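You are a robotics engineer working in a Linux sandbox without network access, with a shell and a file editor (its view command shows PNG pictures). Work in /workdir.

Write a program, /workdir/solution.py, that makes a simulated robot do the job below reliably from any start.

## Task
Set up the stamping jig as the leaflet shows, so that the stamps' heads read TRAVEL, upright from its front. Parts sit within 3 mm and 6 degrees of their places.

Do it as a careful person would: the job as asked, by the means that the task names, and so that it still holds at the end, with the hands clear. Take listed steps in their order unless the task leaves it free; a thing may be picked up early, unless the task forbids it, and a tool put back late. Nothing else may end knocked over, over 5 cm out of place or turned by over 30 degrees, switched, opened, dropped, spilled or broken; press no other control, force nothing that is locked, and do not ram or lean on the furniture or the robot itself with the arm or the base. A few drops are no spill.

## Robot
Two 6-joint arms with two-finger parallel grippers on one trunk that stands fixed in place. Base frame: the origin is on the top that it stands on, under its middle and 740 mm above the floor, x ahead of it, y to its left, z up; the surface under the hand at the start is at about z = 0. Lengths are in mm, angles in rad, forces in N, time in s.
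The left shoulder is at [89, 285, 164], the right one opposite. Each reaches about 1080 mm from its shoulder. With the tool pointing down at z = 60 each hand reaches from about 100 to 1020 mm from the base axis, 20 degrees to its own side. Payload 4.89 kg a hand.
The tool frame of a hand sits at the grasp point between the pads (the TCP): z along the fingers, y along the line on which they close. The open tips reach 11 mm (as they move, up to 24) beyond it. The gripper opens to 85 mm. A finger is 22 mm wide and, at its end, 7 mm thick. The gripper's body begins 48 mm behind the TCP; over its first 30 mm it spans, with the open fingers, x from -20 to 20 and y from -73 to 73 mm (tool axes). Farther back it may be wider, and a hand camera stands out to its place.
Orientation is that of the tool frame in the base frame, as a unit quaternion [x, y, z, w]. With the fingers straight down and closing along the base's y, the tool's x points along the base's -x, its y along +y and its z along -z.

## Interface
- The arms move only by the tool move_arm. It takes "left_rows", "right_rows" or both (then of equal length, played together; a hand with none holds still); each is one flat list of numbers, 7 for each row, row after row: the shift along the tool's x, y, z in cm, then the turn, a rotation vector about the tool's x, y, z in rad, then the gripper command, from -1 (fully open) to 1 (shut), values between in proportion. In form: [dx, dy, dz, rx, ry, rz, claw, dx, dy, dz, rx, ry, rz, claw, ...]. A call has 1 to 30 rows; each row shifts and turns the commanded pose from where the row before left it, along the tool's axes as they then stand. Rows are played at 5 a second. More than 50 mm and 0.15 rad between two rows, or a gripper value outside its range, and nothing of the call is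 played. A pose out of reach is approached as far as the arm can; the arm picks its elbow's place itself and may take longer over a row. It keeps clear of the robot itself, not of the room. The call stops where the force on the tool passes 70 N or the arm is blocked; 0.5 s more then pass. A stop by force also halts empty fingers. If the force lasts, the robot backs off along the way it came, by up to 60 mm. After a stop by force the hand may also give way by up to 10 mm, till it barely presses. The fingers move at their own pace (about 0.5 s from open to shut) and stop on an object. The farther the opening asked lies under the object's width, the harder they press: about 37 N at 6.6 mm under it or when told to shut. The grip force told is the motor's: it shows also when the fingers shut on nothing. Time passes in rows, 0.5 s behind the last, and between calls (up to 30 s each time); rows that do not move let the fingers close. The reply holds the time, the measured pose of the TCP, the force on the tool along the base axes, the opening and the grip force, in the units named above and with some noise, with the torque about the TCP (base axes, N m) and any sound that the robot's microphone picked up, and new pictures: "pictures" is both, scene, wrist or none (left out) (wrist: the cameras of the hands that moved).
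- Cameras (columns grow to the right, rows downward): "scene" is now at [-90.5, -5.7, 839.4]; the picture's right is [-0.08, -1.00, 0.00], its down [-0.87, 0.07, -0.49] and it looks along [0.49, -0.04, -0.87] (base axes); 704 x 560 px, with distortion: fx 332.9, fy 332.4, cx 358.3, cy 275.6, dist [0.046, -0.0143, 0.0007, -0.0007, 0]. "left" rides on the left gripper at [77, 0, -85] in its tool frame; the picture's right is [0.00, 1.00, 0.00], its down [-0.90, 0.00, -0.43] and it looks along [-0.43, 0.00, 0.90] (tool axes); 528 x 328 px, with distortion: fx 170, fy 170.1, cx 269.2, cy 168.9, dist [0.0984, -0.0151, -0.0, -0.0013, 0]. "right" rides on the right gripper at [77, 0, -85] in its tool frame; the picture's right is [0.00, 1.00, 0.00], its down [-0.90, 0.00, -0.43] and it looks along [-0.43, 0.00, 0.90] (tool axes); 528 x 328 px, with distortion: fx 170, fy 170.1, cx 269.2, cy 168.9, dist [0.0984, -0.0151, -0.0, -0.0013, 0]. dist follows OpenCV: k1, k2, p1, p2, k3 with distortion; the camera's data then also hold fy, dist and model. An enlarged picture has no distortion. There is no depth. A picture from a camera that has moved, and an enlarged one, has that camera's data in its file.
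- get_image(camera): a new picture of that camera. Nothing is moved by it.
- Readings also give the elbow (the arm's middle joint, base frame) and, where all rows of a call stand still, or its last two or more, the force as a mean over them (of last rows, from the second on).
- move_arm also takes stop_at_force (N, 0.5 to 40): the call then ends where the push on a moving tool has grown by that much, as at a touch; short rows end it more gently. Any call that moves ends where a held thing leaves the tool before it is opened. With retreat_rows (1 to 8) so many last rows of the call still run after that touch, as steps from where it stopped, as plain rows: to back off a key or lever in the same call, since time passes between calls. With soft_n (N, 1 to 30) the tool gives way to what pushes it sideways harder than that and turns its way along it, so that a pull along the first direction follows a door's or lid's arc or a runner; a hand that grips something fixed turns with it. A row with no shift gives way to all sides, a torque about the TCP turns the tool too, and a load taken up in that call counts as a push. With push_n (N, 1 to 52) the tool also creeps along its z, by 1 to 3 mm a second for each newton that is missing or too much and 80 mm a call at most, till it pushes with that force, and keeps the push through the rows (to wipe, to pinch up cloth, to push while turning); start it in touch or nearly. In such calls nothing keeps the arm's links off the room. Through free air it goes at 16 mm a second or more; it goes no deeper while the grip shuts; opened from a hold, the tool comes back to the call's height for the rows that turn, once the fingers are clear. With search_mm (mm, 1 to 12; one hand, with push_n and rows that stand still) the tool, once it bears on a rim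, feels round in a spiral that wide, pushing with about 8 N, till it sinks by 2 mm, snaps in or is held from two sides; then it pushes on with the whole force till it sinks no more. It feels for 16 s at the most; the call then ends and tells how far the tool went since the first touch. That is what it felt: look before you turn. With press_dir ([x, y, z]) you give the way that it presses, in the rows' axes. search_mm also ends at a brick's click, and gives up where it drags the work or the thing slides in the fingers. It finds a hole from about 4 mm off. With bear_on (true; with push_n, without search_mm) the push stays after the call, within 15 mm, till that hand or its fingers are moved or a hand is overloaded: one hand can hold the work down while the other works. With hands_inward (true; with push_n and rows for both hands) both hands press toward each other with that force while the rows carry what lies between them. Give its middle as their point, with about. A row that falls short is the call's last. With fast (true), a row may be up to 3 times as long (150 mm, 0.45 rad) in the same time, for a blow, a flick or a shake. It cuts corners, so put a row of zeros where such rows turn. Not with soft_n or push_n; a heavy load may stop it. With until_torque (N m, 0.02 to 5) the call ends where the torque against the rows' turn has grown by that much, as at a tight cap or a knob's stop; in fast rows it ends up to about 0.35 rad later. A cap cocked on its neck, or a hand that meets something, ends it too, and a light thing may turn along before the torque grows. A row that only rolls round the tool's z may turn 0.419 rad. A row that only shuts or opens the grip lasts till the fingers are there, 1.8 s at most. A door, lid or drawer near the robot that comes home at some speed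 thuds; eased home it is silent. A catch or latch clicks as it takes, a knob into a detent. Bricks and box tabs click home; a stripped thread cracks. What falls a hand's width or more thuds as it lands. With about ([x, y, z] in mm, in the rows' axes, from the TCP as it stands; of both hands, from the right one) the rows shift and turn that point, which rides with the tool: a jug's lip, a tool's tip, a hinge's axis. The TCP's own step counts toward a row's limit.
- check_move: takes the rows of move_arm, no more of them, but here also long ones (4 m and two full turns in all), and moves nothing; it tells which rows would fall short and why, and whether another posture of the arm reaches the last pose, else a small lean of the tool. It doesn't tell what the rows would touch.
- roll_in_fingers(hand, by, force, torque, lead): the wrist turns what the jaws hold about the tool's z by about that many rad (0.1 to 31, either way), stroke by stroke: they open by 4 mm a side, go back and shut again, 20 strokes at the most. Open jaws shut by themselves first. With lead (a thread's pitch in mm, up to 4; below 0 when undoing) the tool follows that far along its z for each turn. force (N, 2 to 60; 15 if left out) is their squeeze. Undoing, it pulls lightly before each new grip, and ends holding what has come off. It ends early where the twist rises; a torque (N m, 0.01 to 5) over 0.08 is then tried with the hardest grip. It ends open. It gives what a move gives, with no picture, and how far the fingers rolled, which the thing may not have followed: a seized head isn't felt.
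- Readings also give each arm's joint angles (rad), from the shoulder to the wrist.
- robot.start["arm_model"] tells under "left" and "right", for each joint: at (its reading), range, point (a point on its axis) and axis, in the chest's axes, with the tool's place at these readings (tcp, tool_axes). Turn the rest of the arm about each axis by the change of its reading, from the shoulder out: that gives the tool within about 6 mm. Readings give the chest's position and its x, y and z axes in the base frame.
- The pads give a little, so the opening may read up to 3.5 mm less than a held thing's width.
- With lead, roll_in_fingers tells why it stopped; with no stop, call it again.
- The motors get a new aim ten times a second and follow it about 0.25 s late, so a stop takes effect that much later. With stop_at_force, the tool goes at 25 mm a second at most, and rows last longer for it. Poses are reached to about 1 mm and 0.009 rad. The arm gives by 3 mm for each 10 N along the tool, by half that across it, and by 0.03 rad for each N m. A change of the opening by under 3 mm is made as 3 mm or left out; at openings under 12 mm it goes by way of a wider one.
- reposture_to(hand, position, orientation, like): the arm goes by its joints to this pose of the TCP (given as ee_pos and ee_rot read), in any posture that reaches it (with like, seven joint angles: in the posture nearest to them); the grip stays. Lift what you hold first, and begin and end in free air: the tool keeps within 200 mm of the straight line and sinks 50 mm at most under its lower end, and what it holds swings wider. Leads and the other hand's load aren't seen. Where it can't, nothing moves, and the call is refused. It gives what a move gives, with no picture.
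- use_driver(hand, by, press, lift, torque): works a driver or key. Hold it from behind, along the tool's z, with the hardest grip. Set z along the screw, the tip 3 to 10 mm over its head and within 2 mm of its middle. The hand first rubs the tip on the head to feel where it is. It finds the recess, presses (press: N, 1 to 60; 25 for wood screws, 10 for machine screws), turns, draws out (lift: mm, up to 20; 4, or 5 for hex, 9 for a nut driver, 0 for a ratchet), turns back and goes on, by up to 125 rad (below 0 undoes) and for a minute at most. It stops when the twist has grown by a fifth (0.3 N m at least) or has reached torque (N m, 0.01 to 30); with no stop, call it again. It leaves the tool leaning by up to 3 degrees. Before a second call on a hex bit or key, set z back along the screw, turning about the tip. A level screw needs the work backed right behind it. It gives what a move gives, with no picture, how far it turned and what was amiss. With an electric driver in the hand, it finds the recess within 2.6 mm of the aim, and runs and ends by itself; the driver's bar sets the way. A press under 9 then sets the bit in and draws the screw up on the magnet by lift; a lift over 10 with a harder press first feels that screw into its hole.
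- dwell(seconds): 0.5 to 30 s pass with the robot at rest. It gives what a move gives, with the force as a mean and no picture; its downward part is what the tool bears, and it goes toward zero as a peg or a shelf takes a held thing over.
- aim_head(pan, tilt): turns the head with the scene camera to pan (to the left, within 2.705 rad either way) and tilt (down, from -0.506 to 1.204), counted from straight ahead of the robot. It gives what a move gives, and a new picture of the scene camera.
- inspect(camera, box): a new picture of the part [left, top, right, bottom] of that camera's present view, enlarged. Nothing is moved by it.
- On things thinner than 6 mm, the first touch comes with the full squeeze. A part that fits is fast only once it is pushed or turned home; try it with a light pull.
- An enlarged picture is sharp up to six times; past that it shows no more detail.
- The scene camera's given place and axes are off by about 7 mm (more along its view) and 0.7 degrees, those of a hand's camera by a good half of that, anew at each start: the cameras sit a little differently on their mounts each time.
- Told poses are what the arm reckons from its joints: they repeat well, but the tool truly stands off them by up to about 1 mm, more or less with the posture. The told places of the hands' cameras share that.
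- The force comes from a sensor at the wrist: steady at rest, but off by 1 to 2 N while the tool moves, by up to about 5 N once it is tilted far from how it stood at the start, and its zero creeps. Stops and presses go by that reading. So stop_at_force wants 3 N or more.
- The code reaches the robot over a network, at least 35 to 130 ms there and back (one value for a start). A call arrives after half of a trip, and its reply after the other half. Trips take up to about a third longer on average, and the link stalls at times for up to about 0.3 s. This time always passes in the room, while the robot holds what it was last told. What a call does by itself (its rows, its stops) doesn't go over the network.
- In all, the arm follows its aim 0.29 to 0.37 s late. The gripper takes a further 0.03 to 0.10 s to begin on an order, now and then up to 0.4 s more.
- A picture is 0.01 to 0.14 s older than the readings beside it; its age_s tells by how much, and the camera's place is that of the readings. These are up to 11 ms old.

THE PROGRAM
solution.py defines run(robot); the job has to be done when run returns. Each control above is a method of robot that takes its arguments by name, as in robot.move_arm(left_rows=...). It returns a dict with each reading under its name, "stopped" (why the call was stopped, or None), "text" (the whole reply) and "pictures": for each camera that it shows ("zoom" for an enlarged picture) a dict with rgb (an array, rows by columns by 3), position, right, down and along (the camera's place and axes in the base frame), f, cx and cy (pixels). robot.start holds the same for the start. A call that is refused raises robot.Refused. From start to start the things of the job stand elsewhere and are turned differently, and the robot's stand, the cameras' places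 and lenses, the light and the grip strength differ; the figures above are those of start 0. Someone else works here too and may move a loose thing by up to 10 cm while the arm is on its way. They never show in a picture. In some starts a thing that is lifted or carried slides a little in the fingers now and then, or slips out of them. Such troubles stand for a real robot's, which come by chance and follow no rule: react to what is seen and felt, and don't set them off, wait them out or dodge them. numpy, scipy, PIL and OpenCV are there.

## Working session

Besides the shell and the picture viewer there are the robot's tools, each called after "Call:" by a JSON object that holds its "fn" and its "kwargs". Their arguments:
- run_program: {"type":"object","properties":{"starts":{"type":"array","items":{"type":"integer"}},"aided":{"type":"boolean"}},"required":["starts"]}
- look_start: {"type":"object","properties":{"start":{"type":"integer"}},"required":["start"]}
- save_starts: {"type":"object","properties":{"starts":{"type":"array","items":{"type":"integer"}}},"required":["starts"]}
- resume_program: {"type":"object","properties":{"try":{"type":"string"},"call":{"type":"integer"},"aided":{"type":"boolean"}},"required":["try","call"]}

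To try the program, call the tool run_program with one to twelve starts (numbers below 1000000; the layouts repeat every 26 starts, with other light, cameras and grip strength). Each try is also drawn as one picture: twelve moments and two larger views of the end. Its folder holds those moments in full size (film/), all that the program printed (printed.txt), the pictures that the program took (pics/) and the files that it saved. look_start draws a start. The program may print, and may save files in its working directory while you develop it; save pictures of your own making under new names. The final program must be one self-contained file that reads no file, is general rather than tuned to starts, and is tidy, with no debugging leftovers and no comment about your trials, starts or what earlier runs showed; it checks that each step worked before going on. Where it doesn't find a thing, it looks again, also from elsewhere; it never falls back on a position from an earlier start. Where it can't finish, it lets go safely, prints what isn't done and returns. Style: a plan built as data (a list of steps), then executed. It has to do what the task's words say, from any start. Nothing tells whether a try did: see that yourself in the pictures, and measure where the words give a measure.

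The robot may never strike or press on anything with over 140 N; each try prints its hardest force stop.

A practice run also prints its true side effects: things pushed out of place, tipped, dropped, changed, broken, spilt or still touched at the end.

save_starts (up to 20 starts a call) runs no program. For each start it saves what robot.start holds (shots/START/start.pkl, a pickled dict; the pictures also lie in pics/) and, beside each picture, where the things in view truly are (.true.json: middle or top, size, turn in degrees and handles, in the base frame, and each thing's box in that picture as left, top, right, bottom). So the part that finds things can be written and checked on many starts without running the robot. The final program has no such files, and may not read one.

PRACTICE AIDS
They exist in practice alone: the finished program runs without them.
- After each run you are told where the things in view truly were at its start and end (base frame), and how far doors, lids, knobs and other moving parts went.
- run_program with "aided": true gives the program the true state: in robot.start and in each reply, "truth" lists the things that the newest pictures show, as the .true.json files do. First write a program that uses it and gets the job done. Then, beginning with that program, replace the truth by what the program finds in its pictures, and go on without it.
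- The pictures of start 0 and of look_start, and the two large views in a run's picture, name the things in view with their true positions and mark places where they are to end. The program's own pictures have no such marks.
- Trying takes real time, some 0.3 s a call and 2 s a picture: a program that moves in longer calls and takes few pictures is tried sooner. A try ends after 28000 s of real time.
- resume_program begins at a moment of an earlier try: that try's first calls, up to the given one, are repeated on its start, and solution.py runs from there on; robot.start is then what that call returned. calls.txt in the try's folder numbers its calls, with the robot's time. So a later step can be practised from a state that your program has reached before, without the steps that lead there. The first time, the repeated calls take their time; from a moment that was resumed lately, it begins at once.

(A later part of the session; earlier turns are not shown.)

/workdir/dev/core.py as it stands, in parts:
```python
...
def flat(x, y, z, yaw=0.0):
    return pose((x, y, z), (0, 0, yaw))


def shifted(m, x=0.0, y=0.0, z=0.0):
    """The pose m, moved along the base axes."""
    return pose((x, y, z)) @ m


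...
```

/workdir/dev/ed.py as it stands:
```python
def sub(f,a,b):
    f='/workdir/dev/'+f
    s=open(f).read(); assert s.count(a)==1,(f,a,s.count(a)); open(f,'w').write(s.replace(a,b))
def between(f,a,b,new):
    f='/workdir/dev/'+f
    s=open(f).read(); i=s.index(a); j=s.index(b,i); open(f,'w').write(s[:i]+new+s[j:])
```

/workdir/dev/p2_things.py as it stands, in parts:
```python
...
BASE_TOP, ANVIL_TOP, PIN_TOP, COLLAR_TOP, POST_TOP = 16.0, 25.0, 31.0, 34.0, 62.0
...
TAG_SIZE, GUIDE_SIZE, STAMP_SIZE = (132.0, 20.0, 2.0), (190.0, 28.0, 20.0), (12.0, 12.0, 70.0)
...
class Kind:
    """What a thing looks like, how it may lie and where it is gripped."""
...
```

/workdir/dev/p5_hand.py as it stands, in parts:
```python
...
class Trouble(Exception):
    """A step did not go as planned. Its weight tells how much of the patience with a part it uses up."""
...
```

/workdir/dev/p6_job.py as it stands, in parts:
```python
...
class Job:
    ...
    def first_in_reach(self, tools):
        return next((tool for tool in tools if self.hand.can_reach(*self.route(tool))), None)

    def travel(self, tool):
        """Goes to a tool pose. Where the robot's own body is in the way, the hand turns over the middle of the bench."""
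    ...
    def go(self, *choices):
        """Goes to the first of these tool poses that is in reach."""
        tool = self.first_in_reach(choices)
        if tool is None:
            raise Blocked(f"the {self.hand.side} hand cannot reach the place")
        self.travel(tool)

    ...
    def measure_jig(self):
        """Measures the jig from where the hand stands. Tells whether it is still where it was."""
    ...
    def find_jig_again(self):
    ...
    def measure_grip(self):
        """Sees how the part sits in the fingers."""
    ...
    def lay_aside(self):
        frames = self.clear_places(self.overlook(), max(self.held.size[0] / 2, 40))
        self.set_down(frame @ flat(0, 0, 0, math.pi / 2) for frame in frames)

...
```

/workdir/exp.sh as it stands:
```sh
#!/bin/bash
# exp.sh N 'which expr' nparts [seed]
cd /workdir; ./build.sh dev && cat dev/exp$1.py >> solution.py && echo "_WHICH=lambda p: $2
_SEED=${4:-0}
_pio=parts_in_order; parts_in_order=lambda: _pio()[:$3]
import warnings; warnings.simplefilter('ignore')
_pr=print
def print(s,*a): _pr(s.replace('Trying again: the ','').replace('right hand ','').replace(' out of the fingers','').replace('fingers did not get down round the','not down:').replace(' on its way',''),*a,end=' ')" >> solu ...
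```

```bash
cd /workdir; sed -n 420,800p dev/p6_job.py
```

```text
        over = grasp_of(found.pose) @ flat(0, 0, -approach)
        self.go(at_height(over, max(over[2, 3], self.safe_height())))
        hand.set_opening(np.ptp(corners[:, 1]) + 11)
        hand.creep(over)
        found = self.read_again(part, found.pose) if kind is STAMP and not found.views else self.look_again(found)
        if found is None:
            raise Trouble(f"the {part.name} is no longer where it was seen")

        grasp = grasp_of(found.pose)
        hand.line_up(grasp @ flat(0, 0, -approach))
        touched = hand.sink(approach, 4.0 if depth > 12 else 2.0, 6, along=grasp[:3, 2])
        bite = 3.5 if lean(grasp @ DOWN) < 0.4 else 0.5
        if hand.tool[2, 3] - grasp[2, 3] > min(depth - bite, 8):
            raise Blocked(f"the fingers did not get down round the {part.name}")
        if touched and kind is TAG:
            hand.press(1.5)
        hand.set_opening(0)
        if abs(hand.opening - kind.size[1] + 1) > 3:
            raise Blocked(f"the {part.name} is not between the fingers")
        self.part, self.held, self.grip = part, kind, centred(inverse(hand.tool) @ found.pose)
        self.astray = None
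        hand.move(shifted(hand.aim, z=30 if part.letter else 12), step=8)
        self.check_hold()

    def has_slipped(self):
        return self.held is not None and self.hand.opening < self.held.size[1] - 5

    def check_hold(self):
        if self.has_slipped():
            raise Slipped(f"the {self.part.name} slipped out of the fingers")

    def measure_grip(self):
        """Sees how the part sits in the fingers."""
        self.check_hold()
        views = self.close_views(self.hand.tool @ self.grip, self.held.size, 10)
        fit = fit_in_fingers(views, self.held, self.hand.tool, self.grip)
        if fit.score < 0.5:
            raise Trouble(f"the {self.held.name} could not be made out in the fingers")
        self.grip = inverse(self.hand.tool) @ fit.pose

    def let_go(self, widen=10):
        """Opens the fingers, draws them out along their length and rises. Notes where the part was left."""
        hand = self.hand
        self.left_at = hand.tool @ self.grip
        hand.set_opening(hand.opening + widen)
        self.held = None
        self.note_loose(self.part, self.left_at)
        hand.move(hand.aim @ flat(0, 0, -30), step=10)
        hand.move(at_height(hand.aim, max(hand.aim[2, 3], LOOK_HEIGHT)))
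        hand.set_opening(LOOK_OPENING)

    def note_loose(self, part, where):
        if part.letter:
            self.astray = flat(*where[:2, 3], 0, heading(where))
        else:
            self.last_seen[part.name] = flat(*where[:2, 3], 0, heading(where))

    # ------------------------------------------------------------ freeing and righting what has fallen

    def overlook(self, found=None):
        """The clutter on the bench, but for the thing found, as seen from high over the free mat and over that thing."""
        spots, views = [(200, 0)], []
        if found:
            spots.append((np.clip(found.pose[0, 3] + 70, 200, 380), found.pose[1, 3]))
        for x, y in spots:
            self.go(*(downward(*spot, 280, facing) for spot in ((x, y), (320, y / 2)) for facing in (0, 0.6, -0.6)))
            views.append(self.hand.look(square_region(self.hand.tool[:2, 3], 300, 0)))
        return Clutter(views, found.kind.size, found.pose) if found else Clutter(views)

    def clear_places(self, clutter, half_width):
        """Frames with room round them. Each time that the hand is blocked, others come first."""
        spots = itertools.product((130, 160, 145, 100, 115, 190, 70), (160, 220, 100, -140, -200, 280, 40, -80, -20))
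        frames = [flat(x, y, 0, math.radians(degrees)) for x, y in spots for degrees in (90, 270, 135, 225, 180)]
        frames = [frame for frame in frames if clutter.leaves_room(frame, half_width, margin=8)]
        first = 3 * self.blocks % max(len(frames), 1)
        return frames[first:] + frames[:first]

    def ways_out(self, found):
        """Tool poses on a thing's top, each with a shift that draws the thing towards bare mat, the best first."""
        length, width, height = found.kind.size
        frame = flat(*found.pose[:2, 3], 0, heading(found.pose))
        clutter = self.overlook(found)

        def hindrance(shift):
            on_the_way = sum(clutter.area(frame @ flat(*(share * shift)), length / 2, width / 2) for share in (0.3, 0.6, 1))
            return 2 * on_the_way + clutter.area(frame @ flat(*shift), 70, width / 2 + 45) + 4 * np.linalg.norm(shift)

        angles = np.radians(np.arange(10, 360, 20))
        shifts = [np.array([far * math.cos(angle), far * math.sin(angle), 0]) for far in (30, 55, 80) for angle in angles]
        along = np.roll(found.kind.grip_places, 1 - self.blocks // 2)[0]
        for shift in sorted(shifts, key=hindrance)[:12]:
            side = np.sign(shift[1])
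            top = carry(found.pose, (along, side * 8, height)) + (0, 0, tip_reach(0))
            for facing in (-side, side):
                yield downward(*top, heading(frame) + facing * math.pi / 2), frame[:3, :3] @ shift

    def drag_clear(self, part, found):
        """Presses the shut finger tips on a part's top and draws it away from what stands beside it."""
        hand = self.hand
        for tool, shift in self.ways_out(found):
            end = hand.harder(shifted(tool, *shift), 10)
            if hand.can_reach(*self.route(hand.harder(tool, 5)), end, shifted(end, z=60), shifted(end, z=140)):
                self.travel(at_height(tool, self.safe_height()))
                hand.set_opening(0)
                hand.creep(shifted(tool, z=8))
                if hand.sink(14, 1.5, 4):
                    hand.press(2.5)
                    hand.play(hand.rows([shifted(hand.aim, *shift)], 5, 0.1), stop_at_force=12)
                    self.note_loose(part, shifted(found.pose, *shift))
                return self.back_off()

    def make_room(self, part):
        """Frees a part that the fingers don't get round. A tag on its board is freed by laying the guide aside."""
        found = self.find(part)
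        if part.kind is TAG and self.blocks == 2 and self.part is None:
            guide = parts_in_order()[1]
            self.take(guide, self.find_upright(guide))
            self.lay_aside()
        elif found.kind is not STAMP:
            self.drag_clear(part, found)

    def holding(self, where):
        """The tool pose that holds the part at this pose, shifted so that it just stands on the mat."""
        return shifted(where, z=-box_corners(where, self.held.size)[:, 2].min()) @ inverse(self.grip)

    def set_down(self, choices, widen=10):
        """Sets the held part on the mat, by feel, in the first of these poses that is in reach."""
        hand = self.hand
        for where in choices:
            tool = hand.harder(self.holding(where), 10)
            if hand.can_reach(*self.route(tool), tool @ flat(0, 0, -45)):
                break
        else:
            raise Blocked(f"there is no clear place in reach for the {self.part.name}")
        self.travel(shifted(self.holding(where), z=30))
        if lean(where) > 0.5:
            self.measure_grip()
            hand.line_up(shifted(self.holding(where), z=15))
        if not hand.sink(40, 1.5, 4):
            raise Trouble(f"the {self.part.name} did not touch the mat")
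        self.check_hold()
        self.let_go(widen)

    def lay_aside(self):
        frames = self.clear_places(self.overlook(), max(self.held.size[0] / 2, 40))
        self.set_down(frame @ flat(0, 0, 0, math.pi / 2) for frame in frames)

    def top_side(self, guide):
        """The tipped guide's pose, turned so that its +y face is the one that belongs on top."""
        widths = []
        for side in (1, -1):
            frames = [guide @ flat(along, side * 15, 0, -side * math.pi / 2) for along in (0, 30, -30)]
            tool = self.first_in_reach(downward(*frame[:2, 3], LOOK_HEIGHT, heading(frame)) for frame in frames)
            if tool is None:
                return guide
            self.travel(tool)
            widths.append(bevel_width(self.close_views(guide, TIPPED_GUIDE.size), guide, side))
        return guide if widths[0] >= widths[1] else guide @ HALF_TURN

    def is_upside_down(self, guide):
        """Whether the guide's bevels show neither in the views that found it nor in others from across it."""
        if shows_bevels(guide.views, guide.pose):
            return False
        self.go(*reversed(self.viewpoints(guide.pose)))
        views = self.close_views(guide.pose, GUIDE_SIZE)
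        return not shows_bevels(views, refine(views, GUIDE.shape, guide.pose, LEVEL).pose)

    def tip_upright(self, part, found):
        """Sets a tipped guide down leaning past its balance, so that it settles on its underside."""
        found.pose = self.top_side(found.pose)
        clutter = self.overlook(found)
        self.pick(part, found, self.choose_grasp(part, found, clutter))
        leaning = flat(0, 0, 0, math.pi / 2) @ pose(turn=(0.82, 0, 0))
        self.set_down((frame @ leaning for frame in self.clear_places(clutter, 97)), widen=6)

    def can_stand_up(self, kind, frame, clutter, margin):
        """Whether there is room and reach to grip a thing that lies there from aslant and to stand it on end."""
        for where in (frame, frame @ HALF_TURN) if kind is UPTURNED_GUIDE else (frame,):
            grasp = slanted_grasp(kind, where)
            tools = grasp, shifted(where @ STANDING, z=kind.size[0] / 2) @ inverse(where) @ grasp
            if not clutter.leaves_room(where, 40) or not all(
                    self.hand.can_reach(*self.route(self.hand.harder(tool, margin))) for tool in tools):
                return False
        return True

    def stand_up(self, part, found):
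        """Stands a lying thing on end in a slanted grip. Where there is no room for that, it lays it elsewhere."""
        kind, clutter, frame = found.kind, self.overlook(found), flat(*found.pose[:2, 3], 0, heading(found.pose))
        if found.pose[2, 3] < 5 and lean(found.pose) < 0.15 and self.can_stand_up(kind, frame, clutter, 10):
            self.pick(part, found, lambda where: slanted_grasp(kind, where))
            self.set_down([frame @ STANDING])
            if kind is UPTURNED_GUIDE:
                self.lay_top_up(part, frame @ HALF_TURN)
        else:
            self.pick(part, found, self.choose_grasp(part, found, clutter))
            self.set_down(frame for frame in self.clear_places(clutter, 40) if self.can_stand_up(kind, frame, clutter, 25))

    def lay_top_up(self, part, frame):
        """Reaches over the guide, which has been stood on end, grips it from its top's side and lays it on the frame."""
        standing = self.left_at @ pose((0, 0, GUIDE_SIZE[2]), (math.pi, 0, 0))
        hand, height = self.hand, GUIDE_SIZE[0] + 55
        hand.move(at_height(hand.aim, height), downward(*MIDDLE, height, hand.bearing(MIDDLE)),
                  at_height(slanted_grasp(GUIDE, standing) @ flat(0, 0, -40), height))
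        self.pick(part, Sighting(GUIDE, standing, []), lambda where: slanted_grasp(GUIDE, where))
        self.set_down([frame])

    def find_upright(self, part):
        """Finds the part, and sets it on its feet if it has fallen over."""
        for _ in range(5):
            found = self.find(part)
            if found.kind is GUIDE and self.part is part and self.is_upside_down(found):
                found.kind = UPTURNED_GUIDE
            if found.kind is part.kind:
                return found
            (self.tip_upright if found.kind is TIPPED_GUIDE else self.stand_up)(part, found)
        raise Trouble(f"the {part.name} does not stay upright")

    def take(self, part, found):
        clutter = self.overlook(found) if self.part is part and not part.letter else None
        self.pick(part, found, self.choose_grasp(part, found, clutter))

    # ------------------------------------------------------------ placing

    def tool_over(self, part, rise):
        """The tool poses that hold the part this far over its seat, the one that turns the wrist least first."""
        tools = [shifted(seat, z=rise) @ inverse(self.grip) for seat in self.seats(part)]
        return sorted(tools, key=lambda tool: abs(self.hand.wrist(tool) - self.hand.wrist(self.hand.aim)))

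    def bring_over_seat(self, part):
        """Carries the part to just over its seat, and lines it up by looks at the jig and at the grip."""
        hand, hover = self.hand, part.entry + 4
        # Beside the jig, the part hides little of it and is itself seen against the bare mat.
        beside, rise = (50, CLEAR_HEIGHT - part.seat[2, 3]) if part.letter else (36, POST_TOP + 22 - part.seat[2, 3])
        for _ in range(3):
            tool = self.first_in_reach(self.tool_over(part, 0))
            spots = [] if tool is None else [shifted(tool, z=rise) @ flat(0, side * beside, 0) for side in (1, -1)]
            self.go(*sorted(spots, key=lambda spot: spot[0, 3]))
            self.measure_grip()
            if self.measure_jig():
                break
            self.find_jig_again()
        else:
            raise Trouble("the jig does not stay in place")
        hand.move(self.tool_over(part, rise)[0], step=15)
        hand.line_up(self.tool_over(part, hover)[0], self.grip[:3, 3])

    def height_over_seat(self, part):
        return (self.hand.tool @ self.grip)[2, 3] - part.seat[2, 3]

    def put(self, part):
        """Lowers the part onto its seat by feel, and lets go only once the seat bears it."""
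        hand = self.hand
        self.bring_over_seat(part)
        self.check_hold()
        touched = hand.sink(self.height_over_seat(part) - part.entry + 4, 1.0, 11 if part.kind is GUIDE else 7)
        if not touched:
            hand.sink(self.height_over_seat(part) - 3, 2.0, 9)
        if self.height_over_seat(part) < part.entry - 2.5:
            touched = hand.sink(self.height_over_seat(part) + 8, 1.0, 6)
        self.check_hold()
        if not touched or not -5.5 < self.height_over_seat(part) < min(part.entry / 2.4, 5):
            raise Trouble(f"the {part.name} came to {self.height_over_seat(part):.0f} mm over its seat")
        self.let_go()

    def is_seated(self, part):
        """Whether the part is seen to sit in its place, from where the hand stands or else from aside."""
        if self.looks_seated(part):
            return True
        self.go(*self.viewpoints(self.jig @ part.seat))
        return self.looks_seated(part)

    def looks_seated(self, part):
        seat = self.jig @ part.seat
        if part.letter:
            view = self.hand.look(box_corners(shifted(seat, z=STAMP_SIZE[2]), (12, 12, 0), 10))
            where = read_stamps(view, seat, 12, 12).get(part.letter) if view else None
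            return where is not None and np.abs(gap(seat, where)[:2]).max() < 2.5 and abs(gap(seat, where)[5]) < 0.09
        views, covers = self.close_views(seat, part.kind.size), [(self.jig, posts().solids)]
        fit = refine(views, part.kind.shape, seat, (10, 10, 0.5, 1e-4, 0.005, 0.1), covers)
        error = np.abs(difference(seat, fit.pose))
        return fit.score > 0.75 and error[:2].max() < 1.8 and error[2] < 3 and error[4:].max() < 0.02

    def attempt(self, part):
        if self.held not in (None, part.kind):
            self.lay_aside()
        if self.held is None:
            found = self.find_upright(part)
            if np.abs(gap(self.jig @ part.seat, found.pose)[:3]).max() < 4 and self.is_seated(part):
                return
            self.take(part, found)
        self.put(part)
        if not self.is_seated(part):
            raise Trouble(f"the {part.name} does not sit in its place")

    def install(self, part):
        """Puts a part in its place, trying again after each mishap."""
        patience, self.blocks, hemmed_in = PATIENCE, 0, False
        while part not in self.fitted:
            try:
                if hemmed_in:
                    self.make_room(part)
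                self.attempt(part)
                self.last_seen[part.name], self.astray = self.jig @ part.seat, None
                self.fitted.append(part)
            except Trouble as trouble:
                patience -= trouble.weight
                if patience <= 0:
                    raise
                print(f"Trying again: {trouble}.")
                self.back_off()
                self.blocks += isinstance(trouble, Blocked)
                hemmed_in = isinstance(trouble, Blocked) and self.held is None and self.blocks % 2 == 0

    def back_off(self):
        """Rises clear, towards the middle of the bench if it can't straight up. Notes where the part fell if it did."""
        hand = self.hand
        for aside in (0, 20, 40, 60):
            hand.rest()
            if self.has_slipped():
                self.note_loose(self.part, hand.tool @ self.grip)
                self.held = None
            if self.held is None and hand.claw > 0.99 and hand.opening > 3:
                hand.set_opening(hand.opening + 6)
            goal = shifted(hand.aim, *(aside * unit(MIDDLE - hand.aim[:2, 3])))
            with contextlib.suppress(Trouble):
                hand.move(at_height(goal, max(goal[2, 3], self.safe_height())), step=12)
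                break
        if self.held is None:
            hand.set_opening(LOOK_OPENING)

    def check_word(self):
        """Reads the heads from above, from the jig's front."""
        self.find_jig_again()
        self.go(*(flat(*self.jig[:2, 3], 190, facing) @ flat(60, 0, 0) @ DOWN for facing in (0, 0.8, -0.8)))
        wrong = [part.name for part in self.fitted if part.letter and not self.is_seated(part)]
        if wrong:
            raise Trouble(f"not in place: {', '.join(wrong)}")

    def withdraw(self):
        self.go(downward(330, -300, HIGH, 0))

    def give_up(self):
        """Sets down what is held, on bare mat or else right below, and takes the hand clear."""
        with contextlib.suppress(Trouble, self.hand.robot.Refused):
            self.back_off()
            if self.held is not None:
                self.lay_aside()
        with contextlib.suppress(Trouble, self.hand.robot.Refused):
            if self.held is not None:
                self.hand.sink(self.hand.tool[2, 3], 4, 5)
                self.let_go()
            self.withdraw()


def build_plan():
    """The steps as (what it achieves, the method of Job, its arguments), in the leaflet's order."""
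    return [("make room for the working hand", Job.prepare, ()),
            ("find the jig and its front", Job.study_jig, ()),
            *((f"put the {part.name} in place", Job.install, (part,)) for part in parts_in_order()),
            (f"check that the heads read {WORD}", Job.check_word, ()),
            ("take the hands clear", Job.withdraw, ())]


def run(robot):
    job, plan = Job(robot), build_plan()
    for index, (_, action, arguments) in enumerate(plan):
        try:
            action(job, *arguments)
        except (Trouble, robot.Refused) as trouble:
            job.give_up()
            print(f"Stopped: {trouble}.")
            print("Not done: " + "; ".join(name for name, _, _ in plan[index:]) + ".")
            return
    print(f"The jig is set up and reads {WORD}.")
```

```bash
cd /workdir; cat dev/p2_things.py; cat dev/exp11.py
```

```text
# ---------------------------------------------------------------- the things of the job
# Each thing's frame lies in the middle of its underside, x along its length. The word runs
# along the jig's x, the jig's front faces -y, and a stamp's letter stands upright along its y.

WORD = "TRAVEL"
BASE_TOP, ANVIL_TOP, PIN_TOP, COLLAR_TOP, POST_TOP = 16.0, 25.0, 31.0, 34.0, 62.0
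POST_X, PIN_X, SLOT_PITCH = 81.0, 59.0, 17.0
TAG_SIZE, GUIDE_SIZE, STAMP_SIZE = (132.0, 20.0, 2.0), (190.0, 28.0, 20.0), (12.0, 12.0, 70.0)
JIG_SIZE, RACK_SIZE = (190.0, 68.0, BASE_TOP), (160.0, 110.0, 28.0)
LABEL_WIDTH, TAPER_LENGTH, FACE_WIDTH, SOCKET_FLOOR = 10.7, 8.5, 8.8, 4.0

LETTER_STROKES = {
    "A": [[(-2.9, -4), (-0.1, 3.6), (0.1, 3.6), (2.9, -4)], [(-1.8, -1.3), (1.8, -1.3)]],
    "E": [[(2.5, 3.1), (-2.1, 3.1), (-2.1, -3.1), (2.7, -3.1)], [(-2.1, 0), (2.2, 0)]],
    "F": [[(2.3, 3.1), (-1.9, 3.1), (-1.9, -4)], [(-1.9, -0.4), (2.2, -0.4)]],
    "K": [[(-2.5, 4), (-2.5, -4)], [(2.8, 4), (-2, -0.9)], [(-0.4, 0.3), (2.9, -4)]],
    "L": [[(-1.85, 4), (-1.85, -3.1), (2.4, -3.1)]],
    "R": [[(-2.45, -4), (-2.45, 3.1), (1.2, 3.1), (2.3, 2.5), (2.6, 1.4), (2.2, 0.3), (1, -0.3), (-2.45, -0.3)],
          [(0.7, -0.3), (2.9, -4)]],
    "T": [[(-2.6, 3.1), (2.6, 3.1)], [(0, 3.1), (0, -4)]],
    "V": [[(-2.9, 4), (-0.1, -3.6), (0.1, -3.6), (2.9, 4)]],
}


def slot_x(index):
    return (index - (len(WORD) - 1) / 2) * SLOT_PITCH


def posts():
    shape = Shape()
    for x in (-POST_X, POST_X):
        shape.solid(18, 18, 0, COLLAR_TOP, x).solid(8, 8, 0, POST_TOP - 2, x)
    return shape


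def stand():
    """The jig's solids: posts, base and anvil."""
    return posts().solid(JIG_SIZE[0] - 1, JIG_SIZE[1] - 1, 0, BASE_TOP - 0.3).solid(132, 14, 0, ANVIL_TOP - 0.1)


def jig_shape():
    length, width, _ = JIG_SIZE
    shape = stand()
    shape.rectangle(length - 0.6, width - 0.9, BASE_TOP - 0.3).rectangle(131.8, 13.8, ANVIL_TOP - 0.1, steps=(3, 1.2))
    for x in (-POST_X, POST_X):
        shape.circle(18, COLLAR_TOP, x, 28).circle(4, POST_TOP, x, 8)
    return shape


def tag_shape():
    length, width, height = TAG_SIZE
    shape = Shape().solid(length, width, -0.5, height)
    shape.rectangle(length, width, height, steps=(3, 1.5)).rectangle(length, width, 0)
    return shape.circle(5.1, height, -PIN_X).circle(5.1, height, PIN_X)


def guide_openings(z):
    shape = Shape().circle(8.8, z, -POST_X, 20).circle(8.8, z, POST_X, 20)
    for index in range(len(WORD)):
        shape.rectangle(12.8, 12.8, z, slot_x(index), steps=(3, 2.5))
    return shape


def guide_shape():
    length, width, height = GUIDE_SIZE
    shape = guide_openings(height - 1.1).solid(length, width, -0.5, height - 1.2)
    return shape.rectangle(length - 0.3, width - 0.3, height).rectangle(length, width, 0, steps=(8, 4))


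def tipped_guide_shape():
    """The guide on one of its long sides, the slots looking along y."""
    length, height, width = GUIDE_SIZE
    shape = Shape().solid(length, width - 1.7, -0.5, height)
    shape.rectangle(length - 0.3, width - 0.3, height, steps=(4, 1)).rectangle(length, width, 0, steps=(8, 2))
    for side in (-1, 1):
        shape.join(guide_openings(0), pose((0, side * (width / 2 - 0.8), height / 2), (math.pi / 2, 0, 0)))
    return shape


def label_shape():
    return Shape().rectangle(LABEL_WIDTH, LABEL_WIDTH, STAMP_SIZE[2], steps=(1, 1))


def stamp_shape():
    width, _, height = STAMP_SIZE
    shape = label_shape().solid(width, width, TAPER_LENGTH - 0.5, height).solid(FACE_WIDTH, FACE_WIDTH, -0.5, height)
    for side, z in ((width, height - 0.6), (width, TAPER_LENGTH), (FACE_WIDTH, 0)):
        shape.rectangle(side, side, z, steps=(1, 1))
    for corner in np.array([(1, 1, 0), (1, -1, 0), (-1, 1, 0), (-1, -1, 0)]) * (width / 2 - 0.12):
        shape.line(corner + (0, 0, TAPER_LENGTH), corner + (0, 0, height), 2.5)
    return shape


def lying_stamp_shape():
    """A stamp on its side, the head towards +x."""
    width, _, length = STAMP_SIZE
    shape = Shape().solid(length - TAPER_LENGTH, width, -0.5, width, TAPER_LENGTH / 2)
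    shape.solid(length, FACE_WIDTH, -0.5, (width + FACE_WIDTH) / 2)
    for z in (0, width):
        shape.rectangle(length - TAPER_LENGTH, width - 0.2, z, TAPER_LENGTH / 2, steps=(2.5, 1))
    for y, z in itertools.product((-0.5, 0.5), repeat=2):
        tip = (-length / 2, y * FACE_WIDTH, width / 2 + z * FACE_WIDTH)
        shape.line(tip, (TAPER_LENGTH - length / 2, y * width, width / 2 + z * width), 1)
        shape.line(tip, (-length / 2, 0, tip[2]), 1)
    return shape


def ramp(value, low, high):
    return np.clip((value - low) / (high - low), 0, 1)


# How much a pixel looks like a material, from how much warmer (red over blue), greener
# (green over red) and lighter it is than the mat.

def like_steel(warm, green, light):
    blued = ramp(warm + green, -0.07, -0.14) * ramp(warm, -0.8, -0.5) * ramp(warm, 0.25, 0.12)
    return np.maximum(blued, ramp(green, -0.08, -0.16) * ramp(warm, 0.55, 0.35))


def like_brass(warm, green, light):
    return ramp(warm, 0.6, 1.5)


def like_blue(warm, green, light):
    return ramp(warm, -0.6, -1.0)


def like_wood(warm, green, light):
    return ramp(warm, 0.3, 0.5)


LEVEL = (10, 10, 0.01, 1e-4, 1e-4, 0.1)
ANY_WAY = (10, 10, 10, 0.05, 0.1, 0.1)


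@dataclass(eq=False)
class Kind:
    """What a thing looks like, how it may lie and where it is gripped."""
    name: str
    size: tuple
    shape: Shape
    colour: object = None
    slack: tuple = LEVEL
    rests: tuple = ((0, 0, 0),)     # likely heights of its underside, each with a slope and a roll
    turns: tuple = (0,)             # the ways round that it may lie on an outline
    tip_level: float = 0.0          # where the finger tips go, above its underside
    grip_places: tuple = (0,)       # where along its length it may be gripped, the best first


def level(*heights):
    return [(height, 0, 0) for height in heights]


def sloping(height, slope, roll=0.0):
    return sorted({(height, i * slope, j * roll) for i in (-1, 1) for j in (-1, 1)})


TAG = Kind("brass tag", TAG_SIZE, tag_shape(), like_brass, ANY_WAY,
           (*level(19, 10, 0, ANVIL_TOP + 3), *sloping(15, 0.1), *sloping(6, 0.1), *sloping(30, 0.3)),
           tip_level=-4.5, grip_places=(0, 22, -22, 40, -40))
GUIDE = Kind("stamp guide", GUIDE_SIZE, guide_shape(), like_blue, ANY_WAY,
             (*level(10), *sloping(7, 0.08), *level(0, 19), *sloping(6, 0, 0.3), *sloping(6, 0, 0.6),
              *level(COLLAR_TOP, POST_TOP - 5), *sloping(25, 0.25)),
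             tip_level=5, grip_places=(0, 25, -25, 45, -45))
UPTURNED_GUIDE = replace(GUIDE)
TIPPED_GUIDE = Kind("stamp guide", (190.0, 20.0, 28.0), tipped_guide_shape(), like_blue, ANY_WAY,
                    (*level(0, 10), *sloping(7, 0.08), *sloping(4, 0, 0.45), *level(20), *sloping(25, 0.25)),
                    tip_level=19, grip_places=(0, 25, -25, 45, -45))
# The pads are wider than a slot: gripping off-centre keeps them clear of the stamp set before.
STAMP = Kind("stamp", STAMP_SIZE, stamp_shape(), None, ANY_WAY, tip_level=50, grip_places=(4,))
LYING_STAMP = Kind("stamp", (70.0, 12.0, 12.0), lying_stamp_shape(), like_steel, ANY_WAY,
                   (*level(14, 0, RACK_SIZE[2], 54), *sloping(9, 0.28), *sloping(17, 0.55), *sloping(40, 0.45)),
                   (0, math.pi), tip_level=1, grip_places=(0, 12, -12, 24, -24))
RACK = Kind("stamp rack", RACK_SIZE, Shape(), like_wood)
LABEL = label_shape()


@dataclass(eq=False)
class Part:
    """A thing that goes into the jig."""
    name: str
    kind: Kind
    fallen: Kind            # what it is once it has fallen over, if it can
    seat: np.ndarray        # its pose in the jig's frame
    entry: float            # how far above its seat it first meets the jig
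    letter: str = ""


def parts_in_order():
    foot = ANVIL_TOP + TAG_SIZE[2]
    return [Part(TAG.name, TAG, None, flat(0, 0, ANVIL_TOP), PIN_TOP - ANVIL_TOP),
            Part(GUIDE.name, GUIDE, TIPPED_GUIDE, flat(0, 0, COLLAR_TOP), POST_TOP - COLLAR_TOP),
            *(Part(f"stamp {letter}", STAMP, LYING_STAMP, flat(slot_x(index), 0, foot),
                   COLLAR_TOP + GUIDE_SIZE[2] - foot, letter) for index, letter in enumerate(WORD))]


def jig_kind(fitted):
    """The jig as it looks with these parts in it. Once the guide is on, the guide stands for it."""
    guided = any(part.kind is GUIDE for part in fitted)
    shape = stand().join(GUIDE.shape, flat(0, 0, COLLAR_TOP)) if guided else jig_shape()
    for part in fitted:
        if part.kind is not GUIDE:
            length, width, height = part.kind.size
            x, _, z = part.seat[:3, 3]
            shape.solid(length + 2, width + 2, z - 1, z + height, x)
    if guided:
        return Kind("jig", (*GUIDE_SIZE[:2], COLLAR_TOP + GUIDE_SIZE[2]), shape, like_blue)
    return Kind("jig", JIG_SIZE, shape, like_steel)


def box_corners(where, size, margin=0.0, span=(-0.5, 0.5)):
    """The corners of a thing's box, or of the part of it between two shares of its length."""
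    length, width, height = size
    return carry(where, [(x, y, z) for x in (span[0] * length - margin, span[1] * length + margin)
                         for y in (-width / 2 - margin, width / 2 + margin) for z in (0, height)])

# practice only: the belief about a thing is shifted, as if the thing had been moved
_take=Job.take; _put=Job.put; _done=set(); _rng=[None]
def _jump(job,centre):
    if _rng[0] is None: _rng[0]=np.random.default_rng(int(abs(job.hand.lens['f'])*1000+job.jig[0,3])+_SEED)
    r=_rng[0]; d=r.choice([4,8,17,34,60,100]); a=r.uniform(0,6.28); yaw=r.choice([0,0.1,0.3,0.5])*r.choice([-1,1])
    m=flat(*centre[:2],0)@flat(d*math.cos(a),d*math.sin(a),0,yaw)@flat(*-centre[:2],0)
    return m,'%d/%.1f'%(d,yaw)
def _take2(job,part,found):
    if ('t',part.name) not in _done and _WHICH(part):
        _done.add(('t',part.name))
        if part.letter:
            m,s=_jump(job,job.last_seen[RACK.name][:3,3])
            for k in job.last_seen:
                if k[:-1]=='stamp ' or k==RACK.name: job.last_seen[k]=m@job.last_seen[k]
        else:
            m,s=_jump(job,found.pose[:3,3]); job.last_seen[part.name]=m@found.pose
        found.pose=m@found.pose; print('<%s %s>'%(part.name[-3:],s)); say('EXP part',s)
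    _take(job,part,found)
def _put2(job,part):
    if ('p',part.name) not in _done and _WHICH(part):
        _done.add(('p',part.name)); m,s=_jump(job,job.jig[:3,3]); job.jig=m@job.jig; print('<jig %s>'%s); say('EXP jig',s)
    _put(job,part)
Job.take=_take2; Job.put=_put2
```

```bash
cd /workdir; sed -n 1,120p dev/p4_find.py
```

```text
def settle_on(views, kind, guess, covers=()):
    """The best fit of a thing that was sighted at about this pose, trying the ways it may lie."""
    best = Fit(guess, 0.0, 0)
    if not views:
        return best

    def fit_from(start):
        start = search(views, kind.shape, start, {0: 12, 1: 8, 5: max(0.07, 9 / kind.size[0])}, covers)
        unrolled = (*kind.slack[:3], 1e-4, *kind.slack[4:])
        start = refine(views, kind.shape, start, unrolled, covers, reaches=(3, 3, 2, 2, 1.5, 1)).pose
        return refine(views, kind.shape, start, kind.slack, covers, reaches=(1.5, 1.2, 1, 0.8, 0.6, 0.6))

    def merit(fit):
        lowest = -12 if views[0].hand.calibrated else -35
        middle = carry(fit.pose, [(0, 0, kind.size[2] / 2 + 4)])
        buried = any(inside(carry(inverse(frame), middle), solids)[0] for frame, solids in covers)
        return fit.score * (fit.count > 50 and lean(fit.pose) < 0.85 and lowest < fit.pose[2, 3] < 85 and not buried)

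    eye, half = views[0].camera[:3, 3], kind.size[2] / 2
    for height, slope, roll in kind.rests:
        spot = on_ray(eye, carry(guess, (0, 0, 2 * half)), height + 2 * half)
        start = flat(*spot[:2], height + half, heading(guess)) @ pose(turn=(roll, slope, 0)) @ flat(0, 0, -half)
        best = max(best, *(fit_from(start @ flat(0, 0, 0, turn)) for turn in kind.turns), key=merit)
        if best.score > SURE_FIT:
            break
    # A long thing looks nearly the same when it is shifted along its length.
    if 0.4 < best.score < 0.96 and kind.size[0] > 100:
        starts = [search(views, kind.shape, best.pose @ flat(k * SLOT_PITCH / 2, 0, 0), {0: SLOT_PITCH / 4}, covers)
                  for k in (-3, -2, -1, 1, 2, 3)]
        best = max(best, *(refine(views, kind.shape, start, kind.slack, covers) for start in starts), key=merit)
    return best


def grounded(views, kind, where, covers):
    """A pose made level at the mat's height if it is that low, since pictures tell height and tilt less well."""
    if where[2, 3] > 3.2:
        return where
    return refine(views, kind.shape, flat(*where[:2, 3], 0, heading(where)), LEVEL, covers).pose


def fit_in_fingers(views, kind, tool, grip):
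    """The fit of a held thing, which may have slid and swung between the pads since it had this pose in the tool frame."""
    pads = pose(carry(inverse(grip), (0, 0, 14)))
    shape, expected = Shape().join(kind.shape, inverse(pads)), tool @ grip @ pads
    # In one view, a stamp that hangs lower looks like one that sits further forward. It can only slide along its length.
    sideways = {} if kind is STAMP else {0: 12}
    slack = (3 if sideways else 0.15, 0.7, 3, 0.01, 0.05, 0.01)
    best = refine(views, shape, expected, slack)
    if best.score < SURE_FIT or np.abs(carry(best.pose, shape.points) - carry(expected, shape.points)).max() > 2:
        for swing in (0, 0.1, -0.1, 0.22, -0.22):
            start = search(views, shape, expected @ pose(turn=(0, swing, 0)), {**sideways, 2: 12, 4: 0.07})
            other = refine(views, shape, start, slack)
            best = other if other.score > best.score + 0.04 else best
    return replace(best, pose=best.pose @ inverse(pads))


def learn_mount(hand, stations, poses, kind):
    """Finds where the camera truly sits, from one thing seen at several stations. Returns the thing's fit."""
    corners = box_corners(np.eye(4), kind.size)
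    seen = [carry(inverse(views[0].camera) @ where, corners) for views, where in zip(stations, poses)]

    def unpack(x):
        return pose(x[:3], x[3:6]), flat(x[6], x[7], 0, x[8])

    def misfit(x):
        error, where = unpack(x)
        gaps = [carry(inverse(views[0].told @ error) @ where, corners) - points for views, points in zip(stations, seen)]
        return np.r_[np.ravel(gaps), x[:3] / 8, x[3:6] / 0.01]

    start = np.r_[np.zeros(6), poses[0][:2, 3], heading(poses[0])]
    hand.mount_error, where = unpack(least_squares(misfit, start).x)
    return refine(sum(stations, []), kind.shape, where, LEVEL, mount=True)


# ---------------------------------------------------------------- finding things by colour

def tints(image, seen):
    """How much warmer, greener and lighter than the mat each pixel is."""
    red, green, blue = np.moveaxis(np.log(cv2.GaussianBlur(image, (0, 0), 0.7) + 8), 2, 0)
    tint = np.stack([red - blue, green - red, (red + green + blue) / 3], -1)
    mat = seen & (green - red > 0.08) & (green - blue > -0.03)
    return np.moveaxis(tint - (np.median(tint[mat], axis=0) if mat.sum() > 200 else (-0.1, 0.3, 3.9)), 2, 0)


def has_colour(views, kind, where):
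    """Whether a fair share of a thing's top, at this pose, has the colour that it should."""
    length, width, height = kind.size
    matches, top = [], (slice(21, -21),) * 2
    for view in views:
        image, seen = view.plane(where @ flat(0, 0, height), length / 2 + 40, width / 2 + 40, 2.0)
        matches += list(kind.colour(*tints(image, seen))[top][seen[top]])
    return sum(matches) > 0.25 * len(matches)


class Clutter:
    """Where none of some views from high above shows bare mat. A thing of some size at some pose may be left out."""

    STEP = 4.0

    def __init__(self, views, size=None, where=None):
        points = grid(flat(200, 0, 0), 400, 600, self.STEP).reshape(-1, 3)
        bare = np.zeros(len(points), bool)
        for view in views:
            image, seen = view.plane(flat(200, 0, 0), 400, 600, self.STEP)
            red, green, blue = np.moveaxis(np.log(cv2.blur(image, (2, 2)) + 8), 2, 0)
            bare |= (seen & (green - red > 0.05) & (green - blue > -0.1)).ravel()
        if size:
            bare |= (np.abs(carry(inverse(where), points)[:, :2]) < np.array(size[:2]) / 2 + 3 + size[2] / 2).all(1)
        self.points = points[~bare]

    def area(self, frame, half_x, half_y):
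        """How much of it lies on a rectangle round the frame's origin."""
        return self.STEP ** 2 * (np.abs(carry(inverse(frame), self.points)[:, :2]) < (half_x, half_y)).all(1).sum()

    def leaves_room(self, frame, half_width, margin=0):
        """Whether the mat is bare along the frame's y for a thing to lie, and along its +x for the tool to lean over."""
        lying, leaning = (frame, 35 + margin, half_width + margin), (frame @ flat(35, 0, 0), 80 + margin, 40 + margin)
        return max(self.area(*lying), self.area(*leaning)) < 150
```

```bash
cd /workdir/dev; python3 - <<'E'
from ed import sub
sub('p2_things.py','''        return Kind("jig", (*GUIDE_SIZE[:2], COLLAR_TOP + GUIDE_SIZE[2]), shape, like_blue)
''','''        turns = (0, math.pi) if any(part.letter for part in fitted) else (0,)
        return Kind("jig", (*GUIDE_SIZE[:2], COLLAR_TOP + GUIDE_SIZE[2]), shape, like_blue, turns=turns)
''')
sub('p6_job.py','''            spots = [] if tool is None else [shifted(tool, z=rise) @ flat(0, side * beside, 0) for side in (1, -1)]
            self.go(*sorted(spots, key=lambda spot: spot[0, 3]))
            self.measure_grip()
            if self.measure_jig():
                break
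            self.find_jig_again()
        else:
            raise Trouble("the jig does not stay in place")
''','''            spots = [] if tool is None else [shifted(tool, z=rise) @ flat(0, side * beside, 0) for side in (1, -1)]
            spot = self.first_in_reach(sorted(spots, key=lambda spot: spot[0, 3]))
            if spot is not None:
                self.travel(spot)
                self.measure_grip()
                if self.measure_jig():
                    break
            self.find_jig_again()
        else:
            self.lay_aside()
            raise Trouble(f"the {part.name} could not be lined up with the jig in this grip")
''')
E
cd /workdir; ./exp.sh 11 'True' 8 && cat dev/p5_hand.py
```

```text
# ---------------------------------------------------------------- hands

class Trouble(Exception):
    """A step did not go as planned. Its weight tells how much of the patience with a part it uses up."""
    weight = 2


class Slipped(Trouble):
    """A thing has left the fingers."""
    weight = 1


class Blocked(Trouble):
    """Something stands in the way of the hand."""


class FellShort(Blocked):
    """The arm could not follow a move."""


class Lost(Trouble):
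    """A thing was looked for everywhere and not found."""
    weight = 12


DOWN = pose(turn=(0, math.pi, 0))
FULL_OPENING = 85.0
WRIST_RANGE = 2.9
AIM_GRID = np.array([1.0] * 3 + [math.radians(0.5)] * 3)    # the steps in which the arm follows its aim


def downward(x, y, z, facing):
    """The tool pointing down, its camera behind it and looking towards the heading `facing`."""
    return flat(x, y, z, facing) @ DOWN


def gap(a, b):
    """Shift and rotation vector that lead from a to b, in the base axes."""
    return np.r_[b[:3, 3] - a[:3, 3], Rotation.from_matrix(b[:3, :3] @ a[:3, :3].T).as_rotvec()]


def nudged(m, change):
    """The pose m, shifted and turned where it stands, in the base axes."""
    result = pose(m[:3, 3] + change[:3], change[3:])
    result[:3, :3] = result[:3, :3] @ m[:3, :3]
    return result


def facing_and_tilt(tool):
    turn = Rotation.from_matrix((tool @ DOWN)[:3, :3])
    _, _, z, w = turn.as_quat()
    facing = wrap(2 * math.atan2(z, w))
    return facing, (Rotation.from_rotvec((0, 0, -facing)) * turn).as_rotvec()


class Hand:
    """One arm with its gripper and its camera."""

    def __init__(self, robot, side):
        self.robot, self.side = robot, side
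        self.outward = 1 if side == "left" else -1
        model = robot.start["arm_model"][side]
        self.foot = np.array(model["point"][0][:2])
        self.sidestep = abs(np.subtract(model["tcp"], model["point"][0]) @ model["axis"][1])
        self.claw = -1.0
        self.offset = np.zeros(6)   # from the tool's told pose to the one that goes with its camera's told pose
        self.read(robot.start)
        self.aim = self.tool
        self.lens = robot.start["pictures"][side]
        self.mount = inverse(self.tool) @ camera_pose(self.lens)
        self.mount_error = np.eye(4)
        self.calibrated = False

    def read(self, reply):
        told = pose(reply[self.side + "_ee_pos"], Rotation.from_quat(reply[self.side + "_ee_rot"]).as_rotvec())
        self.tool = nudged(told, self.offset)
        self.opening = reply[self.side + "_grip_width"]
        self.force = np.array(reply[self.side + "_contact_force"])
        return reply

    def distance(self, position):
        return float(np.linalg.norm(np.asarray(position)[:2] - self.foot))

    def bearing(self, position):
        """The heading of the arm when its tool points down at this position."""
        dx, dy = np.asarray(position)[:2] - self.foot
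        return math.atan2(dy, dx) + self.outward * math.asin(min(1.0, self.sidestep / math.hypot(dx, dy)))

    def harder(self, tool, margin):
        """A tool pose moved by the margin towards the nearer edge of the arm's reach."""
        outwards = unit(tool[:2, 3] - self.foot) * (1 if self.distance(tool[:3, 3]) > 500 else -1)
        return shifted(tool, *(margin * outwards), -margin / 2)

    def wrist(self, tool):
        return wrap(facing_and_tilt(tool)[0] - self.bearing(tool[:3, 3]))

    def leg(self, start, end, step, turn):
        """Poses along a straight line, turning the way that keeps the wrist inside its range."""
        wrists = self.wrist(start), self.wrist(end)
        tilts = facing_and_tilt(start)[1], facing_and_tilt(end)[1]

        def between(share):
            position = start[:3, 3] + share * (end[:3, 3] - start[:3, 3])
            facing = self.bearing(position) + wrists[0] + share * (wrists[1] - wrists[0])
            return flat(*position, facing) @ pose(turn=tilts[0] + share * (tilts[1] - tilts[0])) @ DOWN

        trial = [between(k / 8) for k in range(9)]
        steps = np.array([difference(a, b) for a, b in zip(trial, trial[1:])])
        count = math.ceil(8 * max(np.linalg.norm(steps[:, :3], axis=1).max() / step,
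                                  np.linalg.norm(steps[:, 3:], axis=1).max() / turn, 0.01))
        return [between((k + 1) / count) for k in range(count)]

    def rows(self, goals, step, turn):
        poses = [self.aim]
        for goal in goals:
            poses += self.leg(poses[-1], goal, step, turn)
        return [[*(difference(a, b) * (0.1, 0.1, 0.1, 1, 1, 1)), self.claw] for a, b in zip(poses, poses[1:])]

    def as_argument(self, rows):
        return {self.side + "_rows": [float(value) for row in rows for value in row]}

    def play(self, rows, **options):
        """Plays the rows and returns why they were stopped, if they were."""
        for first in range(0, len(rows), 30):
            batch = rows[first:first + 30]
            reply = self.read(self.robot.move_arm(**self.as_argument(batch), **options))
            if reply["stopped"]:
                self.aim = self.tool
                return reply["stopped"]
            for row in batch:
                self.aim = self.aim @ pose(np.multiply(row[:3], 10), row[3:6])
        return None

    def can_reach(self, *goals):
        if any(abs(self.wrist(goal)) > WRIST_RANGE or self.distance(goal[:3, 3]) < self.sidestep for goal in goals):
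            return False
        rows = self.rows(goals, 300, 0.9)
        return len(rows) <= 30 and "short" not in self.robot.check_move(**self.as_argument(rows))["text"]

    def move(self, *goals, step=40, **options):
        """Goes through the goals in free air."""
        stopped = self.play(self.rows(goals, step, 0.135), **options)
        self.aim = nudged(self.tool, np.clip(gap(self.tool, self.aim), -0.8 * AIM_GRID, 0.8 * AIM_GRID))
        if stopped and "left the tool" in stopped:
            raise Slipped("the part slipped out of the fingers")
        if stopped:
            raise Blocked(f"the {self.side} hand met something on its way")
        miss = gap(self.tool, goals[-1])
        if np.linalg.norm(miss[:3]) > 8 or np.linalg.norm(miss[3:]) > 0.1:
            raise FellShort(f"the {self.side} hand fell short")

    def creep(self, goal):
        """Goes to a goal down among the things, stopping at any touch."""
        self.move(goal, step=5, stop_at_force=7)
        self.rest()

    def line_up(self, goal, point=(0, 0, 0)):
        """Brings a point that rides with the tool as exactly to its place as the arm's steps allow."""
        self.creep(goal)
        for _ in range(4):
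            error = gap(self.tool, goal)
            error[:3] = carry(goal, point) - carry(self.tool, point)
            error[2] = 0
            steps = np.where(np.abs(error) > 0.62 * AIM_GRID, np.round(error / AIM_GRID), 0)
            if not steps.any():
                return
            if steps[3:].any():
                steps[:3] = 0
            self.move(nudged(self.aim, steps * AIM_GRID))
            self.rest()

    def sink(self, depth, step, force, along=(0, 0, -1)):
        """Goes down by the depth, or until it touches. Tells whether it touched."""
        goal = shifted(self.aim, *(depth * np.array(along)))
        return depth > 0.2 and bool(self.play(self.rows([goal], step, 0.1), stop_at_force=force))

    def press(self, depth):
        """From a touch, bears down lightly: the arm gives by this depth."""
        self.play(self.rows([shifted(self.aim, z=-depth)], 2, 0.1))

    def rest(self):
        self.read(self.robot.dwell(seconds=0.5))

    def set_opening(self, width):
        self.claw = float(np.clip(1 - 2 * width / FULL_OPENING, -1, 1))
        self.play([[0, 0, 0, 0, 0, 0, self.claw]] * 2)

    def look(self, points, margin=3):
        """An enlarged picture of the points from where the hand stands, or None if they are out of view."""
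        local = carry(inverse(self.tool @ self.mount @ self.mount_error), points)
        local = local[local[:, 2] > 10]
        if not len(local):
            return None
        lens = self.lens
        matrix = np.array([[lens["f"], 0, lens["cx"]], [0, lens.get("fy", lens["f"]), lens["cy"]], [0, 0, 1]])
        rays = np.c_[np.clip(local[:, :2] / local[:, 2:], -1.5, 1.5), np.ones(len(local))]
        pixels = cv2.projectPoints(rays, np.zeros(3), np.zeros(3), matrix, np.array(lens.get("dist", [0.0] * 5)))[0][:, 0]
        size = np.array(lens["rgb"].shape[1::-1])
        low, high = np.clip(pixels.min(0) - margin, 0, size), np.clip(pixels.max(0) + margin, 0, size)
        if (high - low).min() < 5:
            return None
        reply = self.robot.inspect(camera=self.side, box=[int(round(value)) for value in (*low, *high)])
        view = View(reply["pictures"]["zoom"], self)
        change = gap(self.tool, view.tool)
        self.offset, self.tool, self.aim = self.offset + change, view.tool, nudged(self.aim, change)
        return view
```

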